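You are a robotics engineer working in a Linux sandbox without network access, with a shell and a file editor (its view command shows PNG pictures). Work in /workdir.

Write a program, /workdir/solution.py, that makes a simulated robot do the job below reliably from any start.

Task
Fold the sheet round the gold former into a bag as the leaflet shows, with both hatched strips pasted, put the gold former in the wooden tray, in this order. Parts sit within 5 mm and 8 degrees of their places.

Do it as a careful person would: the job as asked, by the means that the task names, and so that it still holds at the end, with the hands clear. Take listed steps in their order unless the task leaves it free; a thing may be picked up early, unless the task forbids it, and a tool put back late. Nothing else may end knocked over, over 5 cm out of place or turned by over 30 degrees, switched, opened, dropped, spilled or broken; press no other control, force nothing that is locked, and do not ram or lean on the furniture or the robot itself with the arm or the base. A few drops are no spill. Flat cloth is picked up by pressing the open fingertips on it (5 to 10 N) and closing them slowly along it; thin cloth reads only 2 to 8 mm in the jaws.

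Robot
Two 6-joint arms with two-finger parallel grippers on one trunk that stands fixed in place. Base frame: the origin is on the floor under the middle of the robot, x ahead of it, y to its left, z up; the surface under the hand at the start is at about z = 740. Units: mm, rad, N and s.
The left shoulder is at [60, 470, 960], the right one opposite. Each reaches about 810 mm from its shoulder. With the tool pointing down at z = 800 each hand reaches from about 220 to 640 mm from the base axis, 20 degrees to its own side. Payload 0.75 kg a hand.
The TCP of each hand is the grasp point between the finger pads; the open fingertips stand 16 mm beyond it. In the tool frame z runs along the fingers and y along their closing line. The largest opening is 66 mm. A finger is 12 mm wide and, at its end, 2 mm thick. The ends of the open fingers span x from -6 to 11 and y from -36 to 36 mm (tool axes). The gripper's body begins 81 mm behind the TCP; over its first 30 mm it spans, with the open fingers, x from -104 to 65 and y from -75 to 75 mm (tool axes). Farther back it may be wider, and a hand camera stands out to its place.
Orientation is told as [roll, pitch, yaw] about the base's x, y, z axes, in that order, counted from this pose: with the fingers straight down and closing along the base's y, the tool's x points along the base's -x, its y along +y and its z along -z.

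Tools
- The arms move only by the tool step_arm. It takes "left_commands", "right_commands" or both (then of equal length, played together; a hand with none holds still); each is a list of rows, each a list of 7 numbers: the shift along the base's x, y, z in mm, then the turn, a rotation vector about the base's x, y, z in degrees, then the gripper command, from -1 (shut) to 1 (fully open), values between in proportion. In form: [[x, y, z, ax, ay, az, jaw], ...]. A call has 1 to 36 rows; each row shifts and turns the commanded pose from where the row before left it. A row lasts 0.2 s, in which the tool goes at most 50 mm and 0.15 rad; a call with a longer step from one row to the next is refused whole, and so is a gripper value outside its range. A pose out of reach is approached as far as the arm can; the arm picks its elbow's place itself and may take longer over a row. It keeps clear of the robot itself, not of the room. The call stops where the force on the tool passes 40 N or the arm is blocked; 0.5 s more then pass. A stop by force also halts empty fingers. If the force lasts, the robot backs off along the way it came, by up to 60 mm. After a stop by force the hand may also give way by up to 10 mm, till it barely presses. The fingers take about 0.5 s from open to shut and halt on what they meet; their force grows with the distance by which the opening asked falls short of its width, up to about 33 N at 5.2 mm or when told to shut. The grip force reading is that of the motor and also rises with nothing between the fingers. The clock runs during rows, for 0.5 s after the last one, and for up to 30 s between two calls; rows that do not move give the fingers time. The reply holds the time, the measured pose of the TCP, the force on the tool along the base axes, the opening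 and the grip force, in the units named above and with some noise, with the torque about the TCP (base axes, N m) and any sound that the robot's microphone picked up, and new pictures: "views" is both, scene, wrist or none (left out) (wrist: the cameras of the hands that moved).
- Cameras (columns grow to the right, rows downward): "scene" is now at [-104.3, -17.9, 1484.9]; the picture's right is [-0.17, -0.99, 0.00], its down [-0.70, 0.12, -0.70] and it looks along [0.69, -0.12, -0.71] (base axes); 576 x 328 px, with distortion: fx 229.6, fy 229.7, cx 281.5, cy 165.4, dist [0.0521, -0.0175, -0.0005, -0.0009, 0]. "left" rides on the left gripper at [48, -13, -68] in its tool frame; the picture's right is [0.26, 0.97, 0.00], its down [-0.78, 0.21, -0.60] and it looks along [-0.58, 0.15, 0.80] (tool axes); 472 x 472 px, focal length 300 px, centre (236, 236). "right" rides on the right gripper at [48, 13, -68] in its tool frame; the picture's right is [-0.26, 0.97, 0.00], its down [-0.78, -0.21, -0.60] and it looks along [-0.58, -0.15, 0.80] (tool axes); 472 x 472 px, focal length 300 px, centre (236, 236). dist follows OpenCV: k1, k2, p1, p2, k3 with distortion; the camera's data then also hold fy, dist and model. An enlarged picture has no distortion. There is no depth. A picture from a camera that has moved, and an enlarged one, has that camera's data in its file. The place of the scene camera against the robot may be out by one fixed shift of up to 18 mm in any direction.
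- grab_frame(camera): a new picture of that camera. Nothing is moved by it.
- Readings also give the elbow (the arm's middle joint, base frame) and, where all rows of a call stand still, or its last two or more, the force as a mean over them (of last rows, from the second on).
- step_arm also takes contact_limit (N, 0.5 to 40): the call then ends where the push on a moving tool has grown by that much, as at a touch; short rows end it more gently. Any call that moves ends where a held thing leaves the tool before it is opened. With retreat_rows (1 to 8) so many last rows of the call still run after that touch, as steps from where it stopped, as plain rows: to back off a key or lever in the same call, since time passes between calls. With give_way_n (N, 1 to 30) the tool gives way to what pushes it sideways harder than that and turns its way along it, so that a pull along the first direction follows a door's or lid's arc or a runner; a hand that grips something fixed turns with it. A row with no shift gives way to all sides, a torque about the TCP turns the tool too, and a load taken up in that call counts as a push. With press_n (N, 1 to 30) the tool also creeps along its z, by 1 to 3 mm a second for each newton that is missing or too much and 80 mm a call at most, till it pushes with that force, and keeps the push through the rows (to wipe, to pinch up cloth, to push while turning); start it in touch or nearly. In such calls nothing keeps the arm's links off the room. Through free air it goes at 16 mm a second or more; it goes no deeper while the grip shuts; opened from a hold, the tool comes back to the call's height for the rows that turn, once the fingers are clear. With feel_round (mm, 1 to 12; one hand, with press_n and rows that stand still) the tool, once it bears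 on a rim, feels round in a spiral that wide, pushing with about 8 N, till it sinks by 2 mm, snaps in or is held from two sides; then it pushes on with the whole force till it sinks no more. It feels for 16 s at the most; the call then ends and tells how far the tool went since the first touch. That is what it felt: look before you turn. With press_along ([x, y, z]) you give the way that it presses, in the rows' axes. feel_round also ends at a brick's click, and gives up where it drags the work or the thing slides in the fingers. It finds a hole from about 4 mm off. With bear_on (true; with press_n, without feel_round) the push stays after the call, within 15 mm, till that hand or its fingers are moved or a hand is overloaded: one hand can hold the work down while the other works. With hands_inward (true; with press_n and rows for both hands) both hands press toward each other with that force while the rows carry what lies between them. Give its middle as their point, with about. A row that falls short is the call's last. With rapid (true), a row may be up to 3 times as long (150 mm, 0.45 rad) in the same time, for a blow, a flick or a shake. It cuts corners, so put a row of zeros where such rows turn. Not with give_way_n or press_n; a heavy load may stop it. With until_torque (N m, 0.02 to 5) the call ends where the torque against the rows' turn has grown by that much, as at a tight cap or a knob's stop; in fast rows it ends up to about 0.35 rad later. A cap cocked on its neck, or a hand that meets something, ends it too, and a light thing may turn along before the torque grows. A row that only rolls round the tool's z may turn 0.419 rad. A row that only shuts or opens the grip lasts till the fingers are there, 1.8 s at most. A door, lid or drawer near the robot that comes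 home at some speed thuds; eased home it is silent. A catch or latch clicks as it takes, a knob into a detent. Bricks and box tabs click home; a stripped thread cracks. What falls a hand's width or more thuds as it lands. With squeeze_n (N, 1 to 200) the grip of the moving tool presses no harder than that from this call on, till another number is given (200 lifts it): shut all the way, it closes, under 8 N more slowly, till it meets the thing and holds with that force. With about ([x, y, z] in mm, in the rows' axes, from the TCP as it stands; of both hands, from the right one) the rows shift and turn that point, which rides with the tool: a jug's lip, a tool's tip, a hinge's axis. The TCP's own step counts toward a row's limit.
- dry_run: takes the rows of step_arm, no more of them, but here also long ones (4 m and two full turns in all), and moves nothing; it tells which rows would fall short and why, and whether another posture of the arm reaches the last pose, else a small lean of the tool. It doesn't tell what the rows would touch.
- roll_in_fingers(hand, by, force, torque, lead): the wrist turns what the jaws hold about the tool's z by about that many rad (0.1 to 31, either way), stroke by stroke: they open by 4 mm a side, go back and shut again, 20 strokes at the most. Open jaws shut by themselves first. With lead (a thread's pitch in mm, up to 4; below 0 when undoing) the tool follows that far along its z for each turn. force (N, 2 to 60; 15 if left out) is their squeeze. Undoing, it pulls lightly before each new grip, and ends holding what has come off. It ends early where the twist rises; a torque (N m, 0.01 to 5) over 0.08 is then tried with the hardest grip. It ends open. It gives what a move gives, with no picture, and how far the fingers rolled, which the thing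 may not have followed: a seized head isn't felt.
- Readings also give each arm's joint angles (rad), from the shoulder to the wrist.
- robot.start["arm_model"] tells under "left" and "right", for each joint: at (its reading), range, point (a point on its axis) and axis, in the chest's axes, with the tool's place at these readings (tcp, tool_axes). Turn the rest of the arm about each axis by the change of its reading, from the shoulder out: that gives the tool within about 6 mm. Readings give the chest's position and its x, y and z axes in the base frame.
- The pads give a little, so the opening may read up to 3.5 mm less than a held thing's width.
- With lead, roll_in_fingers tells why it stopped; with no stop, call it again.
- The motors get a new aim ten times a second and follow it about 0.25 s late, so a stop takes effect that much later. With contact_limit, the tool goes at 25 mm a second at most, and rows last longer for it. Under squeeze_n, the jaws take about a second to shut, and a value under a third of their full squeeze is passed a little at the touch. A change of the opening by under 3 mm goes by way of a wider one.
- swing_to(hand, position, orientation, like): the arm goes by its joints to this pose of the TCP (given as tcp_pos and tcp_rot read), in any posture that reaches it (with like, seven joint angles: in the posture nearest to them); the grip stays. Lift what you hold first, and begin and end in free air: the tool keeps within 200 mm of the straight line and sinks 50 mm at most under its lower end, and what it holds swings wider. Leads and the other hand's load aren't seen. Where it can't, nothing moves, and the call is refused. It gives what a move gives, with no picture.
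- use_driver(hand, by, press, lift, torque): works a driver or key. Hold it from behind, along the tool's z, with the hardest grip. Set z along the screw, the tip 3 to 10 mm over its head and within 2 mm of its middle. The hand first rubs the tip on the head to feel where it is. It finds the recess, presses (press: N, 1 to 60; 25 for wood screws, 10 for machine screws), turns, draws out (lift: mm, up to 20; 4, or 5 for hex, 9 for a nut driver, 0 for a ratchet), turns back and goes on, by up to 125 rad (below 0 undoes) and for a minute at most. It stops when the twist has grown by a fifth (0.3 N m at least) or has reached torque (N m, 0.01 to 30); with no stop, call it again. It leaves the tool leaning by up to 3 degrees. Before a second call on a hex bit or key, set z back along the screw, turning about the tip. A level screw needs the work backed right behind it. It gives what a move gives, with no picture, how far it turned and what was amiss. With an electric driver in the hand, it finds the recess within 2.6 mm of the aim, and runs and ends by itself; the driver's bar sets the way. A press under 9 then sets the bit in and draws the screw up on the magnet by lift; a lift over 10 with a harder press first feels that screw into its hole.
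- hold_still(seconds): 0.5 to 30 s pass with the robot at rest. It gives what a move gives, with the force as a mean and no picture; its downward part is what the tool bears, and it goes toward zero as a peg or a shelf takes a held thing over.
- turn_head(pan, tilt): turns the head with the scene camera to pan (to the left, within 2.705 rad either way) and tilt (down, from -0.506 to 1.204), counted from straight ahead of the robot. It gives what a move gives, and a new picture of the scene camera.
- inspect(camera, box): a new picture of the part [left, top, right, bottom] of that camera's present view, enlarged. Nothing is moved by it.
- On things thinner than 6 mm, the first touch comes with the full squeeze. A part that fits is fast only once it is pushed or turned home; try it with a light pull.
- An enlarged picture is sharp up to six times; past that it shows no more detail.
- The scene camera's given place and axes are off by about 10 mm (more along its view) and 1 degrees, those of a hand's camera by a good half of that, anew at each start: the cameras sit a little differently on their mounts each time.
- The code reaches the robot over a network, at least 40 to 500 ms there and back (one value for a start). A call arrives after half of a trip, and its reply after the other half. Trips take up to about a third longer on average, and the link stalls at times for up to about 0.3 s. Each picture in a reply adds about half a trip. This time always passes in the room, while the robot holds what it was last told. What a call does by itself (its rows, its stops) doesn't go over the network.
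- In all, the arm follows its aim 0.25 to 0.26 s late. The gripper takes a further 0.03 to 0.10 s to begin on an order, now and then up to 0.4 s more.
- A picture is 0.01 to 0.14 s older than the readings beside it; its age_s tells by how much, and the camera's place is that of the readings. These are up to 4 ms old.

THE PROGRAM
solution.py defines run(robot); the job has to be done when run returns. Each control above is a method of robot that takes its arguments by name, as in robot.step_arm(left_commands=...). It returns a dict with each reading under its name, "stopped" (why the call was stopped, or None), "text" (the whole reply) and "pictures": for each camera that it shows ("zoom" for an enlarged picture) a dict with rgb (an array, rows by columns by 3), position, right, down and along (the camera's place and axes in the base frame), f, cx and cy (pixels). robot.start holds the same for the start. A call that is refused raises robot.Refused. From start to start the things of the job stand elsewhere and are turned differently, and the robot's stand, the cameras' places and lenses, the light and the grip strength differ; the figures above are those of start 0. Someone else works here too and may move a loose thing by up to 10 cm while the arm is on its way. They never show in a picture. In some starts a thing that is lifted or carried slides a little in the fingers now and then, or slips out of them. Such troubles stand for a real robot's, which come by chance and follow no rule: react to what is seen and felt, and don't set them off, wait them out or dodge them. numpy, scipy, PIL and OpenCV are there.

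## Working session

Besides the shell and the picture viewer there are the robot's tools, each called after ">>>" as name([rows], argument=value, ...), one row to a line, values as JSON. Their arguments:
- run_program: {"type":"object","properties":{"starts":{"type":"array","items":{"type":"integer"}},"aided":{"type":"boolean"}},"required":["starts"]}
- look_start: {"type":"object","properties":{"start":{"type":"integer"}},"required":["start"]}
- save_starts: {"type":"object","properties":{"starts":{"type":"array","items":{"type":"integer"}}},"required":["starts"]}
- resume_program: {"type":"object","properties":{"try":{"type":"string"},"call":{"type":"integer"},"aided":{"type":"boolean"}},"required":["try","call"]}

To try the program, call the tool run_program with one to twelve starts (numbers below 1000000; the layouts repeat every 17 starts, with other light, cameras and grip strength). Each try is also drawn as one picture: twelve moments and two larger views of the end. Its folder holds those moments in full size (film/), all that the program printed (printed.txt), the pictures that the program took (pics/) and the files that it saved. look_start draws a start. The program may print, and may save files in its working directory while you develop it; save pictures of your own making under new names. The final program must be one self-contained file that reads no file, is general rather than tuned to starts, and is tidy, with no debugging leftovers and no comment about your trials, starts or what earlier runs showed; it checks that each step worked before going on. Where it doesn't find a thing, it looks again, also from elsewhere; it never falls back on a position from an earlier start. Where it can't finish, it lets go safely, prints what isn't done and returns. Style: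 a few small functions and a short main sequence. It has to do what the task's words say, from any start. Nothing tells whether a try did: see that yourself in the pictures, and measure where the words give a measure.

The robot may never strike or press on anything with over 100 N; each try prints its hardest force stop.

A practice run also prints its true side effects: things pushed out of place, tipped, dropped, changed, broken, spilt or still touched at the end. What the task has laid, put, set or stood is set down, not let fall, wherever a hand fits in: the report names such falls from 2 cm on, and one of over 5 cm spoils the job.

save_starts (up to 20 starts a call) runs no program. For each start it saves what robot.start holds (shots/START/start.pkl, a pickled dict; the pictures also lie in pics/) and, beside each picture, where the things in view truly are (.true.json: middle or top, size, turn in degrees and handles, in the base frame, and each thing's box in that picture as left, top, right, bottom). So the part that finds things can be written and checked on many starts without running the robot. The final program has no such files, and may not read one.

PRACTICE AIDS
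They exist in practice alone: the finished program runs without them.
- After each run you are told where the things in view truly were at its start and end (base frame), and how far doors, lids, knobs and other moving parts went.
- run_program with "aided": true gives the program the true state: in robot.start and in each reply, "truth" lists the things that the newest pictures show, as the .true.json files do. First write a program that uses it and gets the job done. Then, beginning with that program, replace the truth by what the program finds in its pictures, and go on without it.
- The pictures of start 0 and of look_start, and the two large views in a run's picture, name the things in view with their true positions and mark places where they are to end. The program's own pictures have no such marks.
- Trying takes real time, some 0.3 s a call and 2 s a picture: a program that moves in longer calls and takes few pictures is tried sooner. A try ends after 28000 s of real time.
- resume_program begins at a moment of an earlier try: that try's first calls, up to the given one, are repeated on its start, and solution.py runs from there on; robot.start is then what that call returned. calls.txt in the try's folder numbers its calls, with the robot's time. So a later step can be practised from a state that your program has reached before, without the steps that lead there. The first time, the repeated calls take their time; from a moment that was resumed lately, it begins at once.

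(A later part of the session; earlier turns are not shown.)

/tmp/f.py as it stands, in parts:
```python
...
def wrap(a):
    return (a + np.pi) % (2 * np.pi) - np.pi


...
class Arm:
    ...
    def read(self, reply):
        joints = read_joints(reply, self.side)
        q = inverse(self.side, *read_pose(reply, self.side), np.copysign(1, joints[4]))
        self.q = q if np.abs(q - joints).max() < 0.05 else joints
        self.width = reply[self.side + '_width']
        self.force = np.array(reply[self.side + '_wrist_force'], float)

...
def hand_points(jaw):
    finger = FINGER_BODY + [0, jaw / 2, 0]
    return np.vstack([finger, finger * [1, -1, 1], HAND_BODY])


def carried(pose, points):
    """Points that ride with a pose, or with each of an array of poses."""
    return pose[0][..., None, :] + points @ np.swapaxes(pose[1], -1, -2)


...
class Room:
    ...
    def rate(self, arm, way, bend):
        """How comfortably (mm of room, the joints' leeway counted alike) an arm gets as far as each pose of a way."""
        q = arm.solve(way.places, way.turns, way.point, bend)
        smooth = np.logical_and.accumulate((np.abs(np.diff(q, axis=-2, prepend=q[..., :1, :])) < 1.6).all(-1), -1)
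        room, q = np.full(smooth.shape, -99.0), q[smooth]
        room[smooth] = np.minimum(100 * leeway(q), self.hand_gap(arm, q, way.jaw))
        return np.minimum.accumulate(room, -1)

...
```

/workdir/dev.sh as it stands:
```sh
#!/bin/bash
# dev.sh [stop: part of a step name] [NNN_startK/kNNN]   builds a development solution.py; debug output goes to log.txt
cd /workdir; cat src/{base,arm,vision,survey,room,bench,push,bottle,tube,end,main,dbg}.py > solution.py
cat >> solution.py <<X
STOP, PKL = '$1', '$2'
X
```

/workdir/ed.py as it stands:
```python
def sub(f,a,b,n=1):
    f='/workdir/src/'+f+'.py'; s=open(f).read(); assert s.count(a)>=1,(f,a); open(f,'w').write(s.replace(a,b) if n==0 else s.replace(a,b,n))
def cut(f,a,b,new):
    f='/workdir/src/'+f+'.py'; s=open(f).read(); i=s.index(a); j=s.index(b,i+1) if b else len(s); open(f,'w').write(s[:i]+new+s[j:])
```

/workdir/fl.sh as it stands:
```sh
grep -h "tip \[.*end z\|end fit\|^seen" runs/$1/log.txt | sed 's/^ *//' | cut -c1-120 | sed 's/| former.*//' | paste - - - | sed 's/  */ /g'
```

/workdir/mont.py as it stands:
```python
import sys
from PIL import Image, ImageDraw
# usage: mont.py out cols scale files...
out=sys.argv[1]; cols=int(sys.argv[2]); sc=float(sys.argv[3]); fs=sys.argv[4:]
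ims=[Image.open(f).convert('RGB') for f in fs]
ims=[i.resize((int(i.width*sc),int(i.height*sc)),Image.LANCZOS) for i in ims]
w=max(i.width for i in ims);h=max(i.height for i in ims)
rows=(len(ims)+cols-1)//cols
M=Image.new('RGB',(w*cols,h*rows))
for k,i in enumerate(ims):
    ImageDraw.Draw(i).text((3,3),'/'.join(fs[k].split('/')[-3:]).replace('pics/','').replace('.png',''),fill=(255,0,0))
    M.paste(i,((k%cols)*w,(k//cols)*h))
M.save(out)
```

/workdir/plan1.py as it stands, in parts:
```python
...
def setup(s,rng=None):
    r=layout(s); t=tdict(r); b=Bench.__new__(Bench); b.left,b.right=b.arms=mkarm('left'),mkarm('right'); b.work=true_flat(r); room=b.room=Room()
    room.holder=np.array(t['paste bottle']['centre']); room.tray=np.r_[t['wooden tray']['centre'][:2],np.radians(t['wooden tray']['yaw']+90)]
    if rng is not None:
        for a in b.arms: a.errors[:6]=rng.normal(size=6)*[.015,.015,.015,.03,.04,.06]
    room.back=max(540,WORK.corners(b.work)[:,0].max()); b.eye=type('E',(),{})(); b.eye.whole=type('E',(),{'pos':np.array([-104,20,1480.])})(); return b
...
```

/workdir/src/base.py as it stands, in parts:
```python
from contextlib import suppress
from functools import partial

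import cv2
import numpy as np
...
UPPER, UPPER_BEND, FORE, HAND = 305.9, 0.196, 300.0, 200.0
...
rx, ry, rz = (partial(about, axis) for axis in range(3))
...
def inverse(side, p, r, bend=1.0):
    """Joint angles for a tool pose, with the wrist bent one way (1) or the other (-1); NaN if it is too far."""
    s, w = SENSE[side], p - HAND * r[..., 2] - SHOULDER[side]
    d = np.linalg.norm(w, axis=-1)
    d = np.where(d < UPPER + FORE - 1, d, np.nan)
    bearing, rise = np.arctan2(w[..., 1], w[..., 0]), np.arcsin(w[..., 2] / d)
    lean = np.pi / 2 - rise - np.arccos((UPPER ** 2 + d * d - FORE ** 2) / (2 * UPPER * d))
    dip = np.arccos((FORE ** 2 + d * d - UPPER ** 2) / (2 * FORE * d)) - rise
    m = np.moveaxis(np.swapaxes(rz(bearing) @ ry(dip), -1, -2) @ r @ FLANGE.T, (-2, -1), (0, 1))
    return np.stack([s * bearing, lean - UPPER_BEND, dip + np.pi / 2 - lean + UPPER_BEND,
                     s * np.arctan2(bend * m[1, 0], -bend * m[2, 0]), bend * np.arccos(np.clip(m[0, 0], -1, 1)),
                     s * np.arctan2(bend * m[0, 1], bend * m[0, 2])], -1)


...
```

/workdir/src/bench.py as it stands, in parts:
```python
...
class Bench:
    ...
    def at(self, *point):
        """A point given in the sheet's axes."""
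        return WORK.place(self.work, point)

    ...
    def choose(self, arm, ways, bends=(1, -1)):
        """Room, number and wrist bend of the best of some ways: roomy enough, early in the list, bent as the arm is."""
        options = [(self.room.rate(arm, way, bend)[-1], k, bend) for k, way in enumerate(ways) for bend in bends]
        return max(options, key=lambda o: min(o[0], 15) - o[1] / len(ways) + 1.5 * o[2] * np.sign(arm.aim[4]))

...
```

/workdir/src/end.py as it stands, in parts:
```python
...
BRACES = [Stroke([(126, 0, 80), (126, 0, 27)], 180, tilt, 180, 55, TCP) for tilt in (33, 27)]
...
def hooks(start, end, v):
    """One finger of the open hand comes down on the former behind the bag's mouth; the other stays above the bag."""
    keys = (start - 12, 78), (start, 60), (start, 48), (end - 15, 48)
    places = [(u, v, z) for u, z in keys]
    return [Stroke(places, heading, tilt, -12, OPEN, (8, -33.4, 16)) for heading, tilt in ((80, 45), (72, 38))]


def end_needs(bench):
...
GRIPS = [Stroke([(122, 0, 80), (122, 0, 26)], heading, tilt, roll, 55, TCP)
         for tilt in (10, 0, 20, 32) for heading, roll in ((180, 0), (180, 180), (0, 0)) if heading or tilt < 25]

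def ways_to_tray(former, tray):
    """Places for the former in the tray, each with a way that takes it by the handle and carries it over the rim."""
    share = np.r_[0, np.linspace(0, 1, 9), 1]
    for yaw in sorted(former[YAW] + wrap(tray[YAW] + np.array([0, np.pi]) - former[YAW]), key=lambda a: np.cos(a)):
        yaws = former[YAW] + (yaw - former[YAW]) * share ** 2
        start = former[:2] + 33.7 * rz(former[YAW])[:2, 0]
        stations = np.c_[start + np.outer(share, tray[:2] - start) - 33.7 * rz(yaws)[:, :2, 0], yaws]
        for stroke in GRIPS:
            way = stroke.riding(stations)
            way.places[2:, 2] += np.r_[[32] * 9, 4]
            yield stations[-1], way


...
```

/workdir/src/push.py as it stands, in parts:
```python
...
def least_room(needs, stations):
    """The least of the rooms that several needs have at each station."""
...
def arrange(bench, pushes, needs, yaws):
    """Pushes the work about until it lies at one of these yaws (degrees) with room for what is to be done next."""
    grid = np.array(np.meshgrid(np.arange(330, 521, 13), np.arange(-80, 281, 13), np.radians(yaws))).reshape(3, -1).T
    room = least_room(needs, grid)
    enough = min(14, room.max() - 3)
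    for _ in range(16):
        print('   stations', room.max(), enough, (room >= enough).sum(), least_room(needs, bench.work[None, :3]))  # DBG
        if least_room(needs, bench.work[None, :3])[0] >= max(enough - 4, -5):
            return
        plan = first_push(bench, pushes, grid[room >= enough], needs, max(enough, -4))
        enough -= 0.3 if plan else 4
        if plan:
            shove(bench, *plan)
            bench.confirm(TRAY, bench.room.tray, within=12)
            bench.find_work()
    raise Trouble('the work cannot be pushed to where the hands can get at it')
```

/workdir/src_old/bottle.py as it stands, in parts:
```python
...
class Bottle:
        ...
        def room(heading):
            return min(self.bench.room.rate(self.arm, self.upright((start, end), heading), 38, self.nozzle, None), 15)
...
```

```bash
cd /workdir; cat > t.py <<'X'
exec(open('plan1.py').read().split("if __name__")[0])
print=_p
st=np.array([0,0,0.])
for i,h in enumerate(hooks(88,52,-30)+hooks(55,-86,0)):
  for j,br in enumerate(BRACES):
    w=h.at(st); v=br.at(st); B=carried((v.places[1],v.turns[1]),hand_points(28))
    for k in (1,2):
        A=carried((w.places[k]-w.turns[k]@w.point,w.turns[k]),hand_points(66)); d=cdist(A,B); a,c=np.unravel_index(d.argmin(),d.shape)
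        print(i,j,k,round(d.min()),hand_points(66)[a],hand_points(28)[c],A[a]-B[c])
b=setup(4)
for former in ([376,126,-60],[391,160,-71],[384,121,-60]):
    former=np.array(former)*[1,1,1/57.3]
    for g,way in ways_to_tray(former,b.room.tray): print(b.room.rate(b.right,way,1).round().astype(int),b.room.rate(b.left,way,1)[-1].round())
    print()
X
python t.py
```

```text
0 0 1 23 [-12. -46. -10.] [ 31. -41. -45.] [-21.4   1.8   8.7]
0 0 2 22 [-12. -46. -10.] [ 31. -41. -45.] [-21.4   1.8  -3.3]
0 1 1 18 [-12. -46. -10.] [ 31. -41. -45.] [-15.7   1.8   9.2]
0 1 2 16 [-12. -46. -10.] [ 31. -41. -45.] [-15.7   1.8  -2.8]
1 0 1 24 [-12. -46. -10.] [ 31. -41. -45.] [-21.7   3.4   9.3]
1 0 2 22 [-12. -46. -10.] [ 31. -41. -45.] [-21.7   3.4  -2.7]
1 1 1 19 [-12. -46. -10.] [ 31. -41. -45.] [-16.    3.4   9.8]
1 1 2 16 [-12. -46. -10.] [ 31. -41. -45.] [-16.    3.4  -2.2]
2 0 1 25 [-26. -60. -45.] [ 65. -25. -66.] [-23.9  -3.9   5. ]
2 0 2 25 [-26. -60. -45.] [ 65. -25. -66.] [-23.9  -3.9  -7. ]
2 1 1 17 [-26. -60. -45.] [ 65. -25. -66.] [-14.5  -3.9   7.4]
2 1 2 16 [-26. -60. -45.] [ 65. -25. -66.] [-14.5  -3.9  -4.6]
3 0 1 27 [-26. -60. -45.] [ 65. -25. -66.] [-25.8  -0.2   7.4]
3 0 2 26 [-26. -60. -45.] [ 65. -25. -66.] [-25.8  -0.2  -4.6]
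3 1 1 19 [-26. -60. -45.] [ 65. -25. -66.] [-16.4  -0.2   9.8]
3 1 2 17 [-26. -60. -45.] [ 65. -25. -66.] [-16.4  -0.2  -2.2]
[-99 -99 -99 -99 -99 -99 -99 -99 -99 -99 -99 -99] -99.0
[-99 -99 -99 -99 -99 -99 -99 -99 -99 -99 -99 -99] -99.0
[-99 -99 -99 -99 -99 -99 -99 -99 -99 -99 -99 -99] -99.0
[-99 -99 -99 -99 -99 -99 -99 -99 -99 -99 -99 -99] -99.0
[-99 -99 -99 -99 -99 -99 -99 -99 -99 -99 -99 -99] -99.0
[-99 -99 -99 -99 -99 -99 -99 -99 -99 -99 -99 -99] -99.0
[  6 -99 -99 -99 -99 -99 -99 -99 -99 -99 -99 -99] -99.0
[  6 -99 -99 -99 -99 -99 -99 -99 -99 -99 -99 -99] -99.0
[-99 -99 -99 -99 -99 -99 -99 -99 -99 -99 -99 -99] -99.0
[ 11   2   2   2   2   2   2   2 -99 -99 -99 -99] -99.0
[ 11   2   2   2   2   2   2   2 -99 -99 -99 -99] -99.0
[-99 -99 -99 -99 -99 -99 -99 -99 -99 -99 -99 -99] -99.0
[-99 -99 -99 -99 -99 -99 -99 -99 -99 -99 -99 -99] -99.0
[-99 -99 -99 -99 -99 -99 -99 -99 -99 -99 -99 -99] -99.0
[-99 -99 -99 -99 -99 -99 -99 -99 -99 -99 -99 -99] -99.0
[-99 -99 -99 -99 -99 -99 -99 -99 -99 -99 -99 -99] -99.0
[-99 -99 -99 -99 -99 -99 -99 -99 -99 -99 -99 -99] -99.0
[  6 -99 -99 -99 -99 -99 -99 -99 -99 -99 -99 -99] -99.0
[  6 -99 -99 -99 -99 -99 -99 -99 -99 -99 -99 -99] -99.0
[-99 -99 -99 -99 -99 -99 -99 -99 -99 -99 -99 -99] -99.0
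[ 11   2   2   2   2   2   2   2 -99 -99 -99 -99] -99.0
[ 11   2   2   2   2   2   2   2 -99 -99 -99 -99] -99.0

[-99 -99 -99 -99 -99 -99 -99 -99 -99 -99 -99 -99] -99.0
[-99 -99 -99 -99 -99 -99 -99 -99 -99 -99 -99 -99] -99.0
[-99 -99 -99 -99 -99 -99 -99 -99 -99 -99 -99 -99] -99.0
[-99 -99 -99 -99 -99 -99 -99 -99 -99 -99 -99 -99] -99.0
[-99 -99 -99 -99 -99 -99 -99 -99 -99 -99 -99 -99] -99.0
[-99 -99 -99 -99 -99 -99 -99 -99 -99 -99 -99 -99] -99.0
[  4 -99 -99 -99 -99 -99 -99 -99 -99 -99 -99 -99] -99.0
[  4 -99 -99 -99 -99 -99 -99 -99 -99 -99 -99 -99] -99.0
[-99 -99 -99 -99 -99 -99 -99 -99 -99 -99 -99 -99] -99.0
[ 16   6   6   6   6   6   6   5 -99 -99 -99 -99] -99.0
[ 16   6   6   6   6   6   6   5 -99 -99 -99 -99] -99.0
[-99 -99 -99 -99 -99 -99 -99 -99 -99 -99 -99 -99] -99.0
[-99 -99 -99 -99 -99 -99 -99 -99 -99 -99 -99 -99] -99.0
[-99 -99 -99 -99 -99 -99 -99 -99 -99 -99 -99 -99] -99.0
[-99 -99 -99 -99 -99 -99 -99 -99 -99 -99 -99 -99] -99.0
[-99 -99 -99 -99 -99 -99 -99 -99 -99 -99 -99 -99] -99.0
[-99 -99 -99 -99 -99 -99 -99 -99 -99 -99 -99 -99] -99.0
[  4 -99 -99 -99 -99 -99 -99 -99 -99 -99 -99 -99] -99.0
[  4 -99 -99 -99 -99 -99 -99 -99 -99 -99 -99 -99] -99.0
[-99 -99 -99 -99 -99 -99 -99 -99 -99 -99 -99 -99] -99.0
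[ 16   6   6   6   6   6   6   6 -99 -99 -99 -99] -99.0
[ 16   6   6   6   6   6   6   6 -99 -99 -99 -99] -99.0

[-99 -99 -99 -99 -99 -99 -99 -99 -99 -99 -99 -99] -99.0
[-99 -99 -99 -99 -99 -99 -99 -99 -99 -99 -99 -99] -99.0
[-99 -99 -99 -99 -99 -99 -99 -99 -99 -99 -99 -99] -99.0
[-99 -99 -99 -99 -99 -99 -99 -99 -99 -99 -99 -99] -99.0
[-99 -99 -99 -99 -99 -99 -99 -99 -99 -99 -99 -99] -99.0
[-99 -99 -99 -99 -99 -99 -99 -99 -99 -99 -99 -99] -99.0
[  4 -99 -99 -99 -99 -99 -99 -99 -99 -99 -99 -99] -99.0
[  4 -99 -99 -99 -99 -99 -99 -99 -99 -99 -99 -99] -99.0
[-99 -99 -99 -99 -99 -99 -99 -99 -99 -99 -99 -99] -99.0
[ 10   1   1   1   1   1   1   1 -99 -99 -99 -99] -99.0
[ 10   1   1   1   1   1   1   1 -99 -99 -99 -99] -99.0
[-99 -99 -99 -99 -99 -99 -99 -99 -99 -99 -99 -99] -99.0
[-99 -99 -99 -99 -99 -99 -99 -99 -99 -99 -99 -99] -99.0
[-99 -99 -99 -99 -99 -99 -99 -99 -99 -99 -99 -99] -99.0
[-99 -99 -99 -99 -99 -99 -99 -99 -99 -99 -99 -99] -99.0
[-99 -99 -99 -99 -99 -99 -99 -99 -99 -99 -99 -99] -99.0
[-99 -99 -99 -99 -99 -99 -99 -99 -99 -99 -99 -99] -99.0
[  4 -99 -99 -99 -99 -99 -99 -99 -99 -99 -99 -99] -99.0
[  4 -99 -99 -99 -99 -99 -99 -99 -99 -99 -99 -99] -99.0
[-99 -99 -99 -99 -99 -99 -99 -99 -99 -99 -99 -99] -99.0
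[ 10   1   1   1   1   1   1   1 -99 -99 -99 -99] -99.0
[ 10   1   1   1   1   1   1   1 -99 -99 -99 -99] -99.0
```

```bash
cd /workdir; cat > e.py <<'X'
from ed import *
sub('base', "d = np.where(d < UPPER + FORE - 1, d, np.nan)", "d = np.where((d > 50) & (d < UPPER + FORE - 1), d, np.nan)")
sub('base', "from functools import partial\n", "from functools import partial\nfrom itertools import product\n")
sub('end', '''    for yaw in sorted(former[YAW] + wrap(tray[YAW] + np.array([0, np.pi]) - former[YAW]), key=lambda a: np.cos(a)):
        yaws = former[YAW] + (yaw - former[YAW]) * share ** 2
''', '''    ends = sorted(former[YAW] + wrap(tray[YAW] + np.array([0, np.pi]) - former[YAW]), key=np.cos)
    for lateness, yaw in product((2, 1, 0.6), ends):
        yaws = former[YAW] + (yaw - former[YAW]) * share ** lateness
''')
sub('push', "enough -= 0.3 if", "enough -= 0.5 if")
X
python e.py; cat > t.py <<'X'
exec(open('plan1.py').read().split("if __name__")[0])
print=_p
for s in range(17):
    rng=np.random.default_rng(s); b=setup(s,rng); b.work[[L_SIDE,L_BACK,R_SIDE,R_BACK]]=np.pi/2; needs=end_needs(b)
    grid = np.array(np.meshgrid(np.arange(330, 521, 13), np.arange(-80, 281, 13), np.radians(np.r_[-118:-55:8]))).reshape(3, -1).T
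    room=least_room(needs,grid); g=grid[room>=min(14,room.max()-3)-6]; g=g[rng.permutation(len(g))[:25]]; t0=b.room.tray.copy(); out=[]
    for sh in (0,100):
      r=[]
      for f in g:
        b.room.tray=t0+np.r_[rz(rng.uniform(-np.pi,0))[:2,0]*sh,0]
        ways=[w for _,w in ways_to_tray(f,b.room.tray)]; t=time.time(); r.append(max(b.choose(a,ways)[0] for a in b.arms)); t=time.time()-t
      out.append(np.sort(np.round(r).astype(int))[:8])
    print(s,*out,round(t,2),flush=True)
X
python t.py
```

```text
0 [7 8 8 9 9 9 9 9] [7 8 9 9 9 9 9 9] 0.26
1 [7 8 8 8 9 9 9 9] [3 4 7 8 9 9 9 9] 0.24
2 [6 6 7 7 9 9 9 9] [2 6 8 9 9 9 9 9] 0.19
3 [6 6 7 7 9 9 9 9] [6 6 9 9 9 9 9 9] 0.27
4 [5 5 5 6 6 7 7 7] [1 5 5 5 5 6 7 7] 0.21
5 [3 8 9 9 9 9 9 9] [8 9 9 9 9 9 9 9] 0.16
6 [3 8 9 9 9 9 9 9] [3 7 8 9 9 9 9 9] 0.19
7 [7 7 7 8 8 9 9 9] [7 7 7 8 8 9 9 9] 0.17
8 [7 9 9 9 9 9 9 9] [9 9 9 9 9 9 9 9] 0.17
9 [9 9 9 9 9 9 9 9] [9 9 9 9 9 9 9 9] 0.25
10 [4 6 7 8 8 8 9 9] [7 8 8 9 9 9 9 9] 0.24
11 [7 7 8 8 8 9 9 9] [9 9 9 9 9 9 9 9] 0.24
12 [1 7 8 9 9 9 9 9] [1 3 7 8 9 9 9 9] 0.26
13 [9 9 9 9 9 9 9 9] [-4  3  5  6  6  6  6  7] 0.27
14 [-99   5   7   7   8   8   8   8] [-99   0   0   5   8   8   8   8] 0.29
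15 [4 8 9 9 9 9 9 9] [4 9 9 9 9 9 9 9] 0.28
16 [4 5 7 8 9 9 9 9] [8 9 9 9 9 9 9 9] 0.3
```

```bash
cd /workdir; cat > e.py <<'X'
from ed import *
sub('end', "for tilt in (10, 0, 20, 32) for", "for tilt in (10, 0, 20, 27, 35) for")
X
python e.py; sed -i 's/for s in range(17):/for s in (14,12,13,4,6,5,16):/; s/\[:25\]/[:60]/; s/(0,100)/(0,)/' t.py; python t.py; ./dev.sh
```

```text
14 [5 5 6 7 7 7 7 7] 0.26
12 [6 7 8 8 8 8 9 9] 0.26
13 [9 9 9 9 9 9 9 9] 0.27
4 [-99   1   1   3   3   3   3   6] 0.21
6 [-3  3  3  4  6  7  8  8] 0.2
5 [3 4 6 8 9 9 9 9] 0.33
16 [4 4 5 6 6 7 7 7] 0.3
```

>>> run_program(starts=[28,33,21], aided=true)

```text
start 28: the program ran to its end; ended at 746 s after 327 calls; force stops 0; side effects: none; picture: runs/061_start28/film.png
truly, at the start (base frame, mm): white scored sheet middle [330.0, 203.0, 740.0], turned -97.0 degrees; gold former middle [364.0, 199.0, 765.0], turned -97.0 degrees; tray top [395.0, -82.0, 745.0], turned -72.0 degrees; paste bottle middle [380.0, 430.0, 821.0], turned -90.0 degrees; white scored sheet left back flap middle [347.0, 330.0, 760.0], turned to 6.4 degrees (shut 90.0, open 0.0); white scored sheet left side flap middle [341.0, 277.0, 745.0], turned to 11.4 degrees (shut 90.0, open 0.0); white scored sheet left point flap middle [251.0, 340.0, 759.0], turned to -0.0 degrees (shut 90.0, open 0.0); white scored sheet left tuck flap middle [248.0, 289.0, 745.0], turned to -0.0 degrees (shut 90.0, open 0.0); white scored sheet right back flap middle [315.0, 75.0, 760.0], turned to 6.4 degrees (shut 90.0, open 0.0); wooden tray middle [395.0, -82.0, 750.0], turned -72.0 degrees; white scored sheet bottom flap middle [229.0, 216.0, 748.0], turned to 19.9 degrees (shut 90.0, open 0.0); white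 scored sheet right side flap middle [322.0, 128.0, 746.0], turned to 11.4 degrees (shut 90.0, open 0.0); white scored sheet right point flap middle [219.0, 89.0, 759.0], turned to -0.0 degrees (shut 90.0, open 0.0); white scored sheet right tuck flap middle [229.0, 140.0, 746.0], turned to -0.0 degrees (shut 90.0, open 0.0); leaflet middle [725.0, 116.0, 873.0], turned -92.0 degrees
truly, at the end (base frame, mm): white scored sheet middle [395.0, 297.0, 740.0], turned 163.0 degrees; gold former middle [399.0, -81.0, 769.0], turned 109.0 degrees; tray top [395.0, -83.0, 745.0], turned -72.0 degrees; paste bottle middle [379.0, 431.0, 821.0], turned -91.0 degrees; white scored sheet right point flap middle [399.0, 379.0, 776.0], turned to 90.3 degrees (shut 90.0, open 0.0); white scored sheet left point flap middle [439.0, 367.0, 774.0], turned to 90.2 degrees (shut 90.0, open 0.0); white scored sheet right tuck flap middle [384.0, 383.0, 766.0], turned to 89.5 degrees (shut 90.0, open 0.0); white scored sheet bottom flap middle [420.0, 374.0, 763.0], turned to 90.5 degrees (shut 90.0, open 0.0); white scored sheet right back flap middle [377.0, 302.0, 792.0], turned to 89.8 degrees (shut 90.0, open 0.0); white scored sheet left tuck flap middle [453.0, 361.0, 765.0], turned to 89.4 degrees (shut 90.0, open 0.0); white scored sheet left back flap middle [413.0, 290.0, 790.0], turned to 89.4 degrees (shut 90.0, open 0.0); white scored sheet right side flap middle [347.0, 310.0, 766.0], turned to 90.3 degrees (shut 90.0, open 0.0); white scored sheet left side flap middle [442.0, 281.0, 766.0], turned to 91.4 degrees (shut 90.0, open 0.0)
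truly, parts that move: white scored sheet left back flap turns from 90 (shut) to 0 (open) degrees: 6.4 at the start, 6.4 to 89.5 on the way, 89.4 at the end; white scored sheet left side flap turns from 90 (shut) to 0 (open) degrees: 11.4 at the start, 11.4 to 91.7 on the way, 91.4 at the end; white scored sheet left point flap turns from 90 (shut) to 0 (open) degrees: -0 at the start, -0 to 90.5 on the way, 90.2 at the end; white scored sheet left tuck flap turns from 90 (shut) to 0 (open) degrees: -0 at the start, -0 to 89.8 on the way, 89.4 at the end; white scored sheet right back flap turns from 90 (shut) to 0 (open) degrees: 6.4 at the start, 5.5 to 90.1 on the way, 89.8 at the end; white scored sheet bottom flap turns from 90 (shut) to 0 (open) degrees: 19.9 at the start, 16 to 90.5 on the way, 90.5 at the end; white scored sheet right side flap turns from 90 (shut) to 0 (open) degrees: 11.4 at the start, 9.2 to 90.4 on the way, 90.3 at the end; white scored sheet right point flap turns from 90 (shut) to 0 (open) degrees: -0 at the start, -0 to 90.5 on the way, 90.3 at the end
The bag is done

start 33: the program ran to its end; ended at 757 s after 331 calls; force stops 0; side effects: none; picture: runs/061_start33/film.png
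truly, at the start (base frame, mm): white scored sheet middle [377.0, 256.0, 740.0], turned -1.0 degrees; gold former middle [377.0, 290.0, 765.0], turned -1.0 degrees; tray top [358.0, -157.0, 745.0], turned -63.0 degrees; white scored sheet left point flap middle [250.0, 162.0, 759.0], turned to -0.0 degrees (shut 90.0, open 0.0); white scored sheet left tuck flap middle [302.0, 165.0, 745.0], turned to -0.0 degrees (shut 90.0, open 0.0); white scored sheet bottom flap middle [376.0, 154.0, 748.0], turned to 19.9 degrees (shut 90.0, open 0.0); wooden tray middle [358.0, -157.0, 750.0], turned -63.0 degrees; paste bottle middle [380.0, 480.0, 821.0], turned -90.0 degrees; white scored sheet right tuck flap middle [451.0, 163.0, 746.0], turned to -0.0 degrees (shut 90.0, open 0.0); white scored sheet left back flap middle [249.0, 259.0, 760.0], turned to 6.4 degrees (shut 90.0, open 0.0); white scored sheet left side flap middle [303.0, 258.0, 745.0], turned to 11.4 degrees (shut 90.0, open 0.0); white scored sheet right point flap middle [504.0, 159.0, 759.0], turned to -0.0 degrees (shut 90.0, open 0.0); white scored sheet right side flap middle [452.0, 257.0, 746.0], turned to 11.4 degrees (shut 90.0, open 0.0); white scored sheet right back flap middle [506.0, 256.0, 760.0], turned to 6.4 degrees (shut 90.0, open 0.0); leaflet middle [675.0, 254.0, 873.0], turned -85.0 degrees
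truly, at the end (base frame, mm): white scored sheet middle [310.0, 304.0, 740.0], turned -139.0 degrees; gold former middle [362.0, -162.0, 769.0], turned -64.0 degrees; paste bottle middle [382.0, 481.0, 821.0], turned -84.0 degrees; white scored sheet left back flap middle [325.0, 316.0, 790.0], turned to 89.5 degrees (shut 90.0, open 0.0); white scored sheet left point flap middle [273.0, 379.0, 774.0], turned to 89.9 degrees (shut 90.0, open 0.0); white scored sheet left tuck flap middle [286.0, 388.0, 765.0], turned to 89.2 degrees (shut 90.0, open 0.0); white scored sheet left side flap middle [348.0, 336.0, 766.0], turned to 91.3 degrees (shut 90.0, open 0.0); white scored sheet right back flap middle [296.0, 291.0, 791.0], turned to 90.5 degrees (shut 90.0, open 0.0); white scored sheet right point flap middle [241.0, 351.0, 776.0], turned to 90.0 degrees (shut 90.0, open 0.0); white scored sheet bottom flap middle [257.0, 366.0, 763.0], turned to 90.5 degrees (shut 90.0, open 0.0); white scored sheet right tuck flap middle [231.0, 340.0, 766.0], turned to 89.2 degrees (shut 90.0, open 0.0); white scored sheet right side flap middle [273.0, 271.0, 766.0], turned to 90.4 degrees (shut 90.0, open 0.0); leaflet middle [675.0, 254.0, 873.0], turned -85.0 degrees
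truly, parts that move: white scored sheet left point flap turns from 90 (shut) to 0 (open) degrees: -0 at the start, -0 to 90.6 on the way, 89.9 at the end; white scored sheet left tuck flap turns from 90 (shut) to 0 (open) degrees: -0 at the start, -0 to 89.8 on the way, 89.2 at the end; white scored sheet bottom flap turns from 90 (shut) to 0 (open) degrees: 19.9 at the start, 16.4 to 90.5 on the way, 90.5 at the end; white scored sheet right tuck flap turns from 90 (shut) to 0 (open) degrees: -0 at the start, -0 to 89.8 on the way, 89.2 at the end; white scored sheet left back flap turns from 90 (shut) to 0 (open) degrees: 6.4 at the start, 6.4 to 89.5 on the way, 89.5 at the end; white scored sheet left side flap turns from 90 (shut) to 0 (open) degrees: 11.4 at the start, 11.4 to 91.6 on the way, 91.3 at the end; white scored sheet right point flap turns from 90 (shut) to 0 (open) degrees: -0 at the start, -0 to 90.5 on the way, 90 at the end; white scored sheet right side flap turns from 90 (shut) to 0 (open) degrees: 11.4 at the start, 9.4 to 90.4 on the way, 90.4 at the end
The bag is done

start 21: the program ran to its end; ended at 757 s after 315 calls; force stops 0; side effects: none; picture: runs/061_start21/film.png
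truly, at the start (base frame, mm): white scored sheet middle [348.0, 166.0, 740.0], turned -94.0 degrees; gold former middle [381.0, 163.0, 765.0], turned -94.0 degrees; tray top [399.0, -83.0, 745.0], turned -95.0 degrees; paste bottle middle [430.0, 430.0, 821.0], turned -90.0 degrees; white scored sheet right back flap middle [340.0, 36.0, 760.0], turned to 6.4 degrees (shut 90.0, open 0.0); wooden tray middle [399.0, -83.0, 750.0], turned -95.0 degrees; white scored sheet left back flap middle [357.0, 293.0, 760.0], turned to 6.4 degrees (shut 90.0, open 0.0); white scored sheet right point flap middle [243.0, 45.0, 759.0], turned to -0.0 degrees (shut 90.0, open 0.0); white scored sheet right side flap middle [344.0, 90.0, 746.0], turned to 11.4 degrees (shut 90.0, open 0.0); white scored sheet left point flap middle [261.0, 298.0, 759.0], turned to -0.0 degrees (shut 90.0, open 0.0); white scored sheet left side flap middle [354.0, 240.0, 745.0], turned to 11.4 degrees (shut 90.0, open 0.0); white scored sheet right tuck flap middle [251.0, 97.0, 746.0], turned to -0.0 degrees (shut 90.0, open 0.0); white scored sheet left tuck flap middle [261.0, 246.0, 745.0], turned to -0.0 degrees (shut 90.0, open 0.0); white scored sheet bottom flap middle [245.0, 173.0, 748.0], turned to 19.9 degrees (shut 90.0, open 0.0); leaflet middle [764.0, 250.0, 873.0], turned -101.0 degrees
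truly, at the end (base frame, mm): white scored sheet middle [350.0, 322.0, 740.0], turned 173.0 degrees; gold former middle [399.0, -84.0, 769.0], turned 85.0 degrees; paste bottle middle [430.0, 431.0, 821.0], turned -90.0 degrees; white scored sheet left point flap middle [380.0, 399.0, 774.0], turned to 89.5 degrees (shut 90.0, open 0.0); white scored sheet right point flap middle [338.0, 404.0, 776.0], turned to 89.9 degrees (shut 90.0, open 0.0); white scored sheet left tuck flap middle [395.0, 395.0, 765.0], turned to 89.0 degrees (shut 90.0, open 0.0); white scored sheet left back flap middle [368.0, 318.0, 790.0], turned to 89.3 degrees (shut 90.0, open 0.0); white scored sheet bottom flap middle [360.0, 402.0, 763.0], turned to 90.5 degrees (shut 90.0, open 0.0); white scored sheet right back flap middle [330.0, 323.0, 791.0], turned to 90.7 degrees (shut 90.0, open 0.0); white scored sheet right tuck flap middle [324.0, 404.0, 766.0], turned to 89.2 degrees (shut 90.0, open 0.0); white scored sheet left side flap middle [398.0, 314.0, 766.0], turned to 91.5 degrees (shut 90.0, open 0.0); white scored sheet right side flap middle [300.0, 327.0, 766.0], turned to 90.2 degrees (shut 90.0, open 0.0)
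truly, parts that move: white scored sheet right back flap turns from 90 (shut) to 0 (open) degrees: 6.4 at the start, 5.6 to 90.9 on the way, 90.7 at the end; white scored sheet left back flap turns from 90 (shut) to 0 (open) degrees: 6.4 at the start, 6.4 to 89.3 on the way, 89.3 at the end; white scored sheet right point flap turns from 90 (shut) to 0 (open) degrees: -0 at the start, -0 to 90.6 on the way, 89.9 at the end; white scored sheet right side flap turns from 90 (shut) to 0 (open) degrees: 11.4 at the start, 10 to 90.2 on the way, 90.2 at the end; white scored sheet left point flap turns from 90 (shut) to 0 (open) degrees: -0 at the start, -0 to 90.6 on the way, 89.5 at the end; white scored sheet left side flap turns from 90 (shut) to 0 (open) degrees: 11.4 at the start, 11.4 to 91.7 on the way, 91.5 at the end; white scored sheet right tuck flap turns from 90 (shut) to 0 (open) degrees: -0 at the start, -0 to 89.8 on the way, 89.2 at the end; white scored sheet left tuck flap turns from 90 (shut) to 0 (open) degrees: -0 at the start, -0 to 89.9 on the way, 89 at the end
The bag is done
```

```bash
cd /workdir; cp -r src src_061; cat > br.sh <<'X'
#!/bin/bash
# brief digest of runs
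for r in "$@"; do f=runs/$r/log.txt; echo "#### $r"
grep -h "fingers" $f | sed 's/\[[^]]*\]//g; s/  */ /g' | paste - -
echo "fits: $(grep -ho "search [a-z]* [0-9.]*.* fit [0-9.]*" $f | awk '{print substr($2,1,1) $3 "/" $NF}' | tr '\n' ' ')"
echo "confirm: $(grep -h "confirm" $f | awk '{print $2}' | tr '\n' ' ') pushes $(grep -c pushed $f) mouth $(grep mouth $f | awk '{print $2}' | tr '\n' ' ')"
echo "nozzle z: $(grep -h nozzle $f | sed 's/.*\] \([0-9]*\) .*/\1/' | tr '\n' ' ')"
grep -h "blue" $f | sed 's/\. */ /g' | cut -c1-150
grep -h "^released\|== closing the back\|^seen\|== taking\|Trouble\|lacks\|STOPPED\|SOUND" $f | sed 's/| former.*//' | cut -c1-120
echo "hook F: $(grep -h "^    -\?[0-9]* \[" $f | sed 's/\[ */[/g' | awk -F'[][]' '{split($6,a," "); printf "%d ", a[1]}')"
done
X
chmod +x br.sh; ./br.sh 061_start28 061_start33 061_start21; bash fl.sh 061_start33 | cut -c1-150; grep "^    -\?[0-9]* \[" runs/061_start33/log.txt | tail -8; python mont.py m.png 3 0.7 runs/061_start{28,33,21}/v*Ttaking.jpg runs/061_start{28,33,21}/v*flap14.jpg
```

```text
#### 061_start28
0.72 0.73 0.82 0.84 fingers 0.82	0.78 0.97 0.85 0.91 0.93 0.79 0.95 fingers 0.83
fits: h0.85/0.53 t0.93/0.4 s0.81/0.59 s0.84/0.86 h0.93/0.61 t0.95/0.48 s0.84/0.86 s0.9/0.8 s0.91/0.82 h0.93/0.61 t0.95/0.49 s0.7/0.74 s0.69/0.74 s0.82/0.75 s0.75/0.75 s0.78/0.74 h0.93/0.61 t0.88/0.54 f0.92/0.73 
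confirm: 0.85 0.86 0.84 0.53 0.8 0.56 0.82 0.81 0.68 0.73 0.57 0.46 0.53 0.76 0.48 0.65 0.56 0.75 0.83 0.61 0.77 0.62  pushes 6 mouth 85 82 -77 
nozzle z: 760 835 778 834 822 770 760 834 765 832 823 772 
   blue [-4 -4 -4 -4 -4 -4 -4 -4 -4 -5 -4 -4 -5 -5 -5 -5 ] [12 13 13 12 13 13 12 13 13 13 13 12 12 12 13 13 ] [1 1 1 1 1 1 1 1 1 1 1 1 1 1 1 1]
   blue [-0 -0 0 0 -0 ] [17 17 17 16 16 ] [1 1 1 1 1]
0.73 [ 15.2 -16.1   7. ] 0.95 [-3.2 -2.4 -4.1] 0.91 [-5.3  0.7  2.9] 0.63 [ 0.7 -1.6  0.8]    lacks [29.9 40.5 12.7 15.4
0.79 [-1.3 -0.7 -1.3]    lacks [ 5.6 43.8 14.7 17.8 17.8] 42
released t=275 48 7 47 7 0 0 0 0 20 | sheet [-4.8 -5.2  0. ] -1 t0 
== closing the back seam t=333 92 89 90 90 0 0 0 0 20 | sheet [-4.9 -6.2  0. ] -1 t0 
seen 78 t=479 91 90 90 90 74 0 0 0 20 | sheet [ 7.4 -4.3  1. ] -1 t0 
seen 78 t=497 91 89 90 90 74 79 0 0 20 | sheet [ 7.8 -6.5  1. ] 0 t0 
seen 72 t=511 91 89 90 90 84 77 77 0 20 | sheet [ 7.4 -6.   1. ] 0 t0 
seen 78 t=526 91 89 90 90 80 84 70 77 20 | sheet [ 7.7 -6.   1. ] 0 t0 
seen 90 t=618 91 89 90 90 89 90 90 90 90 | sheet [ 7.5 -5.5  1. ] 0 t1 
== taking the bag off the former t=691 91 89 90 90 89 90 90 90 90 | sheet [-171.2    0.6    0. ] -4 t0 
hook F: 19 22 22 22 18 17 17 18 16 19 21 26 21 22 19 3 
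#### 061_start33
0.74 0.47 0.76 0.85 0.83 0.72 fingers 0.85	0.84 0.87 0.87 0.66 0.85 0.72 0.85 fingers 0.83
fits: h0.9/0.62 t0.93/0.93 s0.88/0.85 s0.9/0.91 h0.92/0.62 t0.93/0.65 s0.9/0.91 s0.87/0.91 s0.92/0.9 s0.92/0.89 s0.91/0.93 h0.91/0.62 t0.93/0.61 s0.77/0.68 s0.78/0.71 s0.82/0.67 h0.91/0.62 t0.93/0.57 f0.94/1.0 
confirm: 0.93 0.92 0.96 0.56 0.89 0.61 0.89 0.63 0.89 0.62 0.93 0.95 0.75 0.67 0.58 0.75 0.46 0.66 0.72 0.99 0.5 0.5  pushes 6 mouth 84 82 -77 
nozzle z: 760 835 780 833 822 771 759 835 765 833 821 777 778 778 778 771 
   blue [ 0 1 0 0 0 0 0 0 -0 0 0 -0 0 0 -0 0 ] [20 21 20 20 20 20 20 20 19 20 19 19 19 19 19 18 ] [1 1 1 1 1 1 1 1 1 1 1 1 1 1 1 1]
   blue [-1 -1 -1 -1 -1 ] [19 18 19 19 19 ] [1 1 1 1 1]
0.78 [15.9 -3.  -3. ] 0.78 [-2.6  1.4 -1.4] 0.71 [ 6.8 -6.9  8. ]    lacks [34.7 33.8  5.3  0.6  0.6] 42
released t=327 48 8 47 7 0 0 0 0 20 | sheet [1.6 1.9 0. ] 1 t0 
== closing the back seam t=384 92 89 90 91 0 0 0 0 20 | sheet [1.6 2.9 0. ] 1 t0 
seen 84 t=479 91 90 90 90 80 0 0 0 20 | sheet [-2.2  2.2  1. ] -0 t0 
seen 78 t=498 91 90 90 90 75 82 0 0 20 | sheet [-1.9  1.6  1. ] 1 t0 
seen 78 t=511 91 90 90 90 84 75 78 0 20 | sheet [-2.1  1.4  1. ] 1 t0 
seen 78 t=527 91 90 90 90 81 84 72 79 20 | sheet [-1.9  0.7  1. ] 1 t0 
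seen 90 t=623 91 90 90 90 89 89 90 90 90 | sheet [-1.9  1.5  1. ] 1 t0 
== taking the bag off the former t=697 91 90 90 90 89 89 90 90 90 | sheet [-213.3  -43.4    0. ] 25 t0 
hook F: 18 17 21 18 18 19 20 22 21 20 22 24 23 24 27 31 1 
#### 061_start21
0.97 0.78 0.91 0.79 0.88 0.79 0.79 0.9 0.85 fingers 0.82	0.62 0.66 0.58 0.86 0.78 0.69 0.64 fingers 0.78
fits: h0.88/0.53 t0.95/0.86 s0.87/0.78 s0.87/0.95 h0.9/0.61 t0.97/0.98 s0.87/0.95 s0.93/0.87 h0.92/0.61 t0.97/0.99 s0.78/0.69 s0.74/0.76 s0.78/0.68 s0.82/0.72 h0.92/0.62 t0.88/0.95 f0.93/0.93 
confirm: 0.95 0.95 0.95 0.97 0.87 0.87 0.72 0.65 0.98 0.8 0.98 0.68 0.98 0.72 0.81 0.96 0.88 0.88  pushes 4 mouth 83 83 -77 
nozzle z: 762 834 780 835 824 779 779 772 761 835 765 833 822 773 
   blue [ 1 0 0 0 0 0 0 0 0 0 0 -0 0 1 -0 0 ] [20 20 19 20 20 19 21 20 20 20 19 19 20 19 19 19 ] [1 1 1 1 1 1 1 1 1 1 1 1 1 1 1 1]
   blue [-0 -1 0 -0 0 ] [20 20 19 19 20 ] [1 1 1 1 1]
released t=291 49 7 47 7 0 0 0 0 20 | sheet [-0.7  0.1  0. ] -0 t0 
== closing the back seam t=356 92 89 90 91 0 0 0 0 20 | sheet [-0.7  0.1  0. ] -0 t0 
seen 78 t=477 92 89 90 91 80 0 0 0 20 | sheet [0.7 0.1 1. ] -0 t0 
seen 84 t=497 92 89 90 91 75 83 0 0 20 | sheet [ 0.6 -1.1  0. ] 0 t0 
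seen 78 t=513 92 89 90 91 84 75 79 0 20 | sheet [ 1.1 -0.1  1. ] 0 t0 
seen 72 t=529 92 89 90 91 82 83 73 76 20 | sheet [ 0.8 -0.7  1. ] 0 t0 
seen 90 t=620 92 89 90 91 89 89 90 90 90 | sheet [ 1.  -0.4  1. ] 0 t0 
== taking the bag off the former t=694 92 89 90 91 89 89 90 90 90 | sheet [-180.4    3.8    0. ] -3 t0 
hook F: 21 19 19 18 18 20 21 21 22 21 21 22 23 24 23 8 
tip [-80.2 45.6 24.6] end z [0.3 1.3] F [-19.1 -7. 6.9] [ 17.2 -12.4 1.3] 0 17	end fit 0.57 135 [0.1 0.7 0.7] [ 0.9 -0.9 -0.1]	seen 84 t=479 91 90 90 
tip [-80.6 -46.8 23.5] end z [0.3 1.3] F [-20. -6.6 4.6] [ 17. -12.7 0.3] 0 17	end fit 0.56 134 [0.2 0.4 0.2] [0.8 1.5 0.3]	seen 78 t=498 91 90 90 90 
tip [-80.7 25.1 47.4] end z [-0.3 0.7] F [-21.7 -5.8 5.5] [12.5 5.8 -1.4] 0 21	end fit 0.64 186 [0.1 0.2 0.1] [ 0.9 0.6 -0.3]	seen 78 t=511 91 90 90 9
tip [-80.7 -25.8 48.4] end z [-1.1 0.7] F [-23.1 -6.8 5.5] [ 23.3 -15.2 0.3] 0 23	end fit 0.6 185 [-0. 0.1 -0. ] [ 0.5 1.8 -0.8]	seen 78 t=527 91 90 9
tip [-82.5 1.9 33.3] end z [-0.2 0. ] F [-19.6 -6.3 5.4] [14.3 -5.6 0.8] 0 14	end fit 0.69 210 [ 0.4 -0. 0.1] [ 1.5 1.2 -0.5]	seen 90 t=623 91 90 90 9
    -26 [-8.4  1.3 52.4] [5.4 3.6] [20.4 -0.1 -3. ] [-8.3 -4.7 -0.8]
    -38 [-21.1   1.   52.7] [5.6 3.7] [22.5 -0.7 -1.4] [-12.7  -1.3  -1.3]
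    -50 [-34.9   1.4  52.4] [5.6 3.8] [24.8  0.   1.1] [-11.8  -5.1  -0.8]
    -62 [-47.6   1.5  52.1] [5.2 3.8] [23.4 -0.7 -0.8] [-9.1 -8.1 -0.3]
    -74 [-54.4   1.8  51.9] [6.3 3.8] [24.4  1.  -2.2] [-12.1  -2.8  -1.9]
    -86 [-63.6   1.7  52. ] [6.7 4. ] [27.5 -1.2 -1.5] [-15.   -2.3  -2.5]
    -92 [-69.7   2.9  51.6] [8.4 4.4] [31.8  2.6 -2.2] [-23.    5.1  -3. ]
    -98 [-131.3  -11.9   44.6] [-4.2 -0.2] [1.9 0.6 1.9] [-3.7  5.1  0.7]
```

View /workdir/m.png

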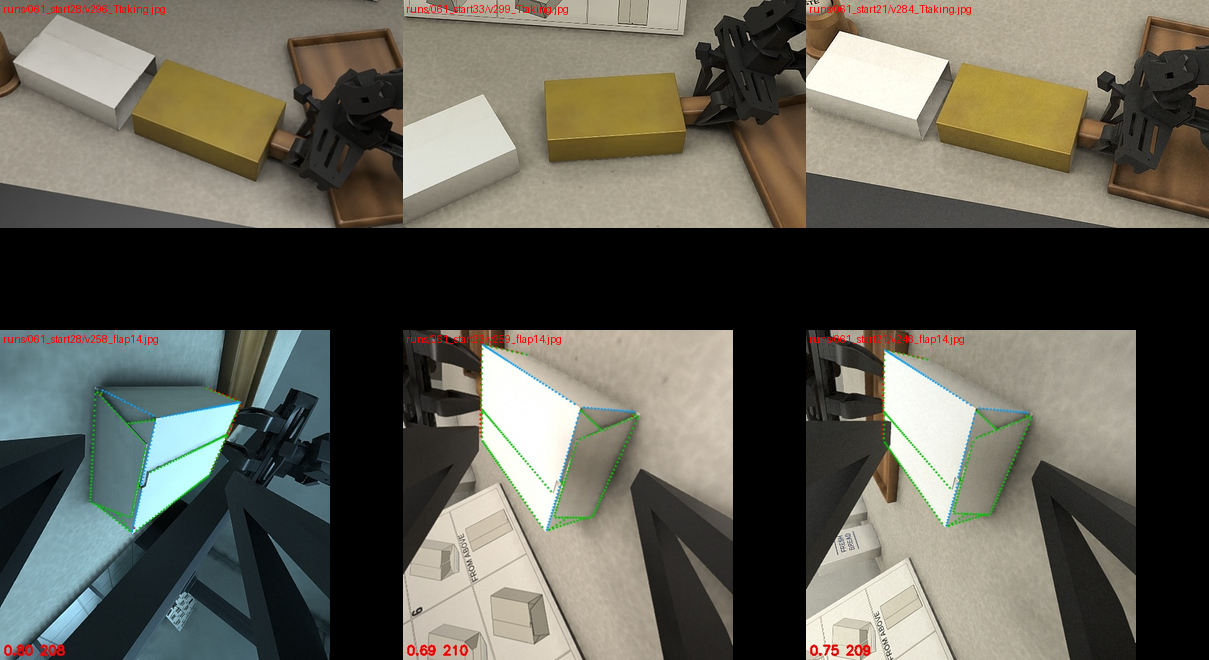

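```bash
cd /workdir; for s in 33 28 21; do grep "^    -\?[0-9]* \[\|^off\|== folding" runs/061_start$s/log.txt | cut -c1-190 | sed 's/t=[0-9 ]*|//; s/  */ /g' | head -12; echo; done
```

```text
== folding and pasting the bottom sheet [-1.9 1.5 1. ] 1 t0 | former [-3.3 1.6 0. ] 1 t0 (262)
 75 [ 78.7 -29.3 51.3] [1.5 1.1] [18.6 1.2 -4.3] [-2.8 -7.6 0.1]
 63 [ 74.2 -28.9 51.8] [2.7 1.5] [17.3 1.2 -4.8] [-6.1 2.6 0.8]
 51 [ 66.2 -28.7 52. ] [4.3 2.2] [21.9 0.4 -4. ] [-8.6 -0.7 -0.1]
 39 [ 37.7 -28.3 51. ] [1. 1.] [18.1 2.5 -2.8] [-5.1 -1.1 -0.5]
off sheet [-46. 3. 1.] -1 t0 | former [-3. 2.4 0. ] -1 t0 tip [ 43. -27.1 70.1] F [ 1.3 0.6 -2.7] [ 2.6 -6.3 -1. ] (276)
 34 [35.6 0.2 51. ] [0.2 0.8] [18.2 1.4 -2. ] [-6.5 -0.9 -1.2]
 22 [30.3 0.3 51.6] [2.3 1.7] [19.2 0.4 -2.9] [-8. 0.1 -0.8]
 10 [21.1 0.7 51.5] [3.7 1.9] [20.6 0.4 -3.9] [-10. 1.7 -0.6]
 -2 [10.7 0.5 52.4] [4.7 2.9] [22.1 -0.7 -2.4] [-7.8 -5.4 -1. ]
 -14 [ 1.5 0.7 52.5] [5. 3.2] [21.2 -0.4 -2.6] [-7.2 -6.3 0.6]
 -26 [-8.4 1.3 52.4] [5.4 3.6] [20.4 -0.1 -3. ] [-8.3 -4.7 -0.8]

== folding and pasting the bottom sheet [ 7.5 -5.5 1. ] 0 t0 | former [ 6.8 -6.1 1. ] 0 t0 (262)
 75 [ 79.9 -29.2 50.4] [-0.3 0.5] [19.8 6.1 -3.7] [-10.8 -1.1 0.1]
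 63 [ 66.9 -28.2 50.3] [0. 0.4] [22.1 6.3 -4.6] [-12.2 -1.9 0.8]
 51 [ 52.5 -28.1 50.2] [-0.3 0.1] [22.8 6.5 -4. ] [-18.4 1.2 1.7]
 39 [ 37. -27.1 50.2] [-1.7 -0.2] [22.3 7.5 -2.2] [-19.5 1.7 3.5]
off sheet [-36.5 1. 1. ] -3 t0 | former [ 6.6 -3. 0. ] -3 t0 tip [ 45.2 -28.6 67.6] F [ 4.6 2.1 -2.4] [ 3.5 -2.2 0.9] (275)
 33 [37.9 -1.9 50.3] [-0.3 0.1] [18.7 7.6 -3.7] [-9.1 -0.6 2.1]
 21 [29.4 -2.5 50.2] [-0.5 0.3] [17.7 3.1 -1.4] [-11.1 0. -0.3]
 9 [15. -2.7 50.2] [-0.6 0.2] [17.6 3.6 -2.8] [-9.8 -0.6 0.9]
 -3 [ 4.3 -3. 50.5] [-1. 0.4] [18.3 3.9 -2.2] [-6.1 -0.7 0.8]
 -15 [-4.8 -3.1 50.8] [1.1 1.1] [16.7 3. -0.5] [-10.9 0.4 -0.2]
 -27 [-17.2 -3.1 50.9] [1. 1.1] [19.2 5.2 -1.2] [-10.7 -0.7 -0.7]

== folding and pasting the bottom sheet [ 1. -0.4 1. ] 0 t0 | former [ 0.4 -1. 0. ] 0 t0 (249)
 76 [ 82.6 -27.6 49.5] [ 0.7 -0.1] [21.3 3.6 -4.2] [-13. -0.1 -0.7]
 64 [ 65.7 -26.3 49.6] [ 0.1 -0.1] [19.6 1.4 -2.3] [-11.7 -0.6 2.9]
 52 [ 51.8 -26.2 49.5] [-0.4 -0.2] [19. 2.7 -2.7] [-11.8 0.7 2.4]
off sheet [-30.8 4.4 1. ] -2 t0 | former [-0. 1.2 0. ] -2 t0 tip [ 57.3 -27.1 67.1] F [ 1.6 0.8 -1.3] [ 3.2 -2.5 1.9] (262)
 48 [51.4 0.5 49.5] [-0.4 -0.3] [18.6 3.6 -4.6] [-6.5 -2.5 1.3]
 36 [44.4 0.8 50.2] [0.9 0.2] [18.5 1.5 -3.8] [-13.5 2.3 0.2]
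 24 [28.3 0.4 49.9] [-0.4 -0.2] [20.6 -1. -2.5] [-14.5 2.1 1.5]
 12 [13.7 0.6 50.1] [-0.1 -0.1] [21.1 1.4 -2.4] [-17. 2.2 1.4]
 0 [ 2. 0.3 50.2] [-0.2 -0.3] [21.8 -0.1 -1.4] [-18.2 3.9 1.6]
 -12 [-9.6 0.8 50.1] [-0.1 -0.1] [22.4 1.5 -1. ] [-19.5 3.4 2.3]
 -24 [-19.2 1. 50. ] [-0.1 -0.2] [21.5 1.1 1.4] [-18.6 1.8 1. ]
```

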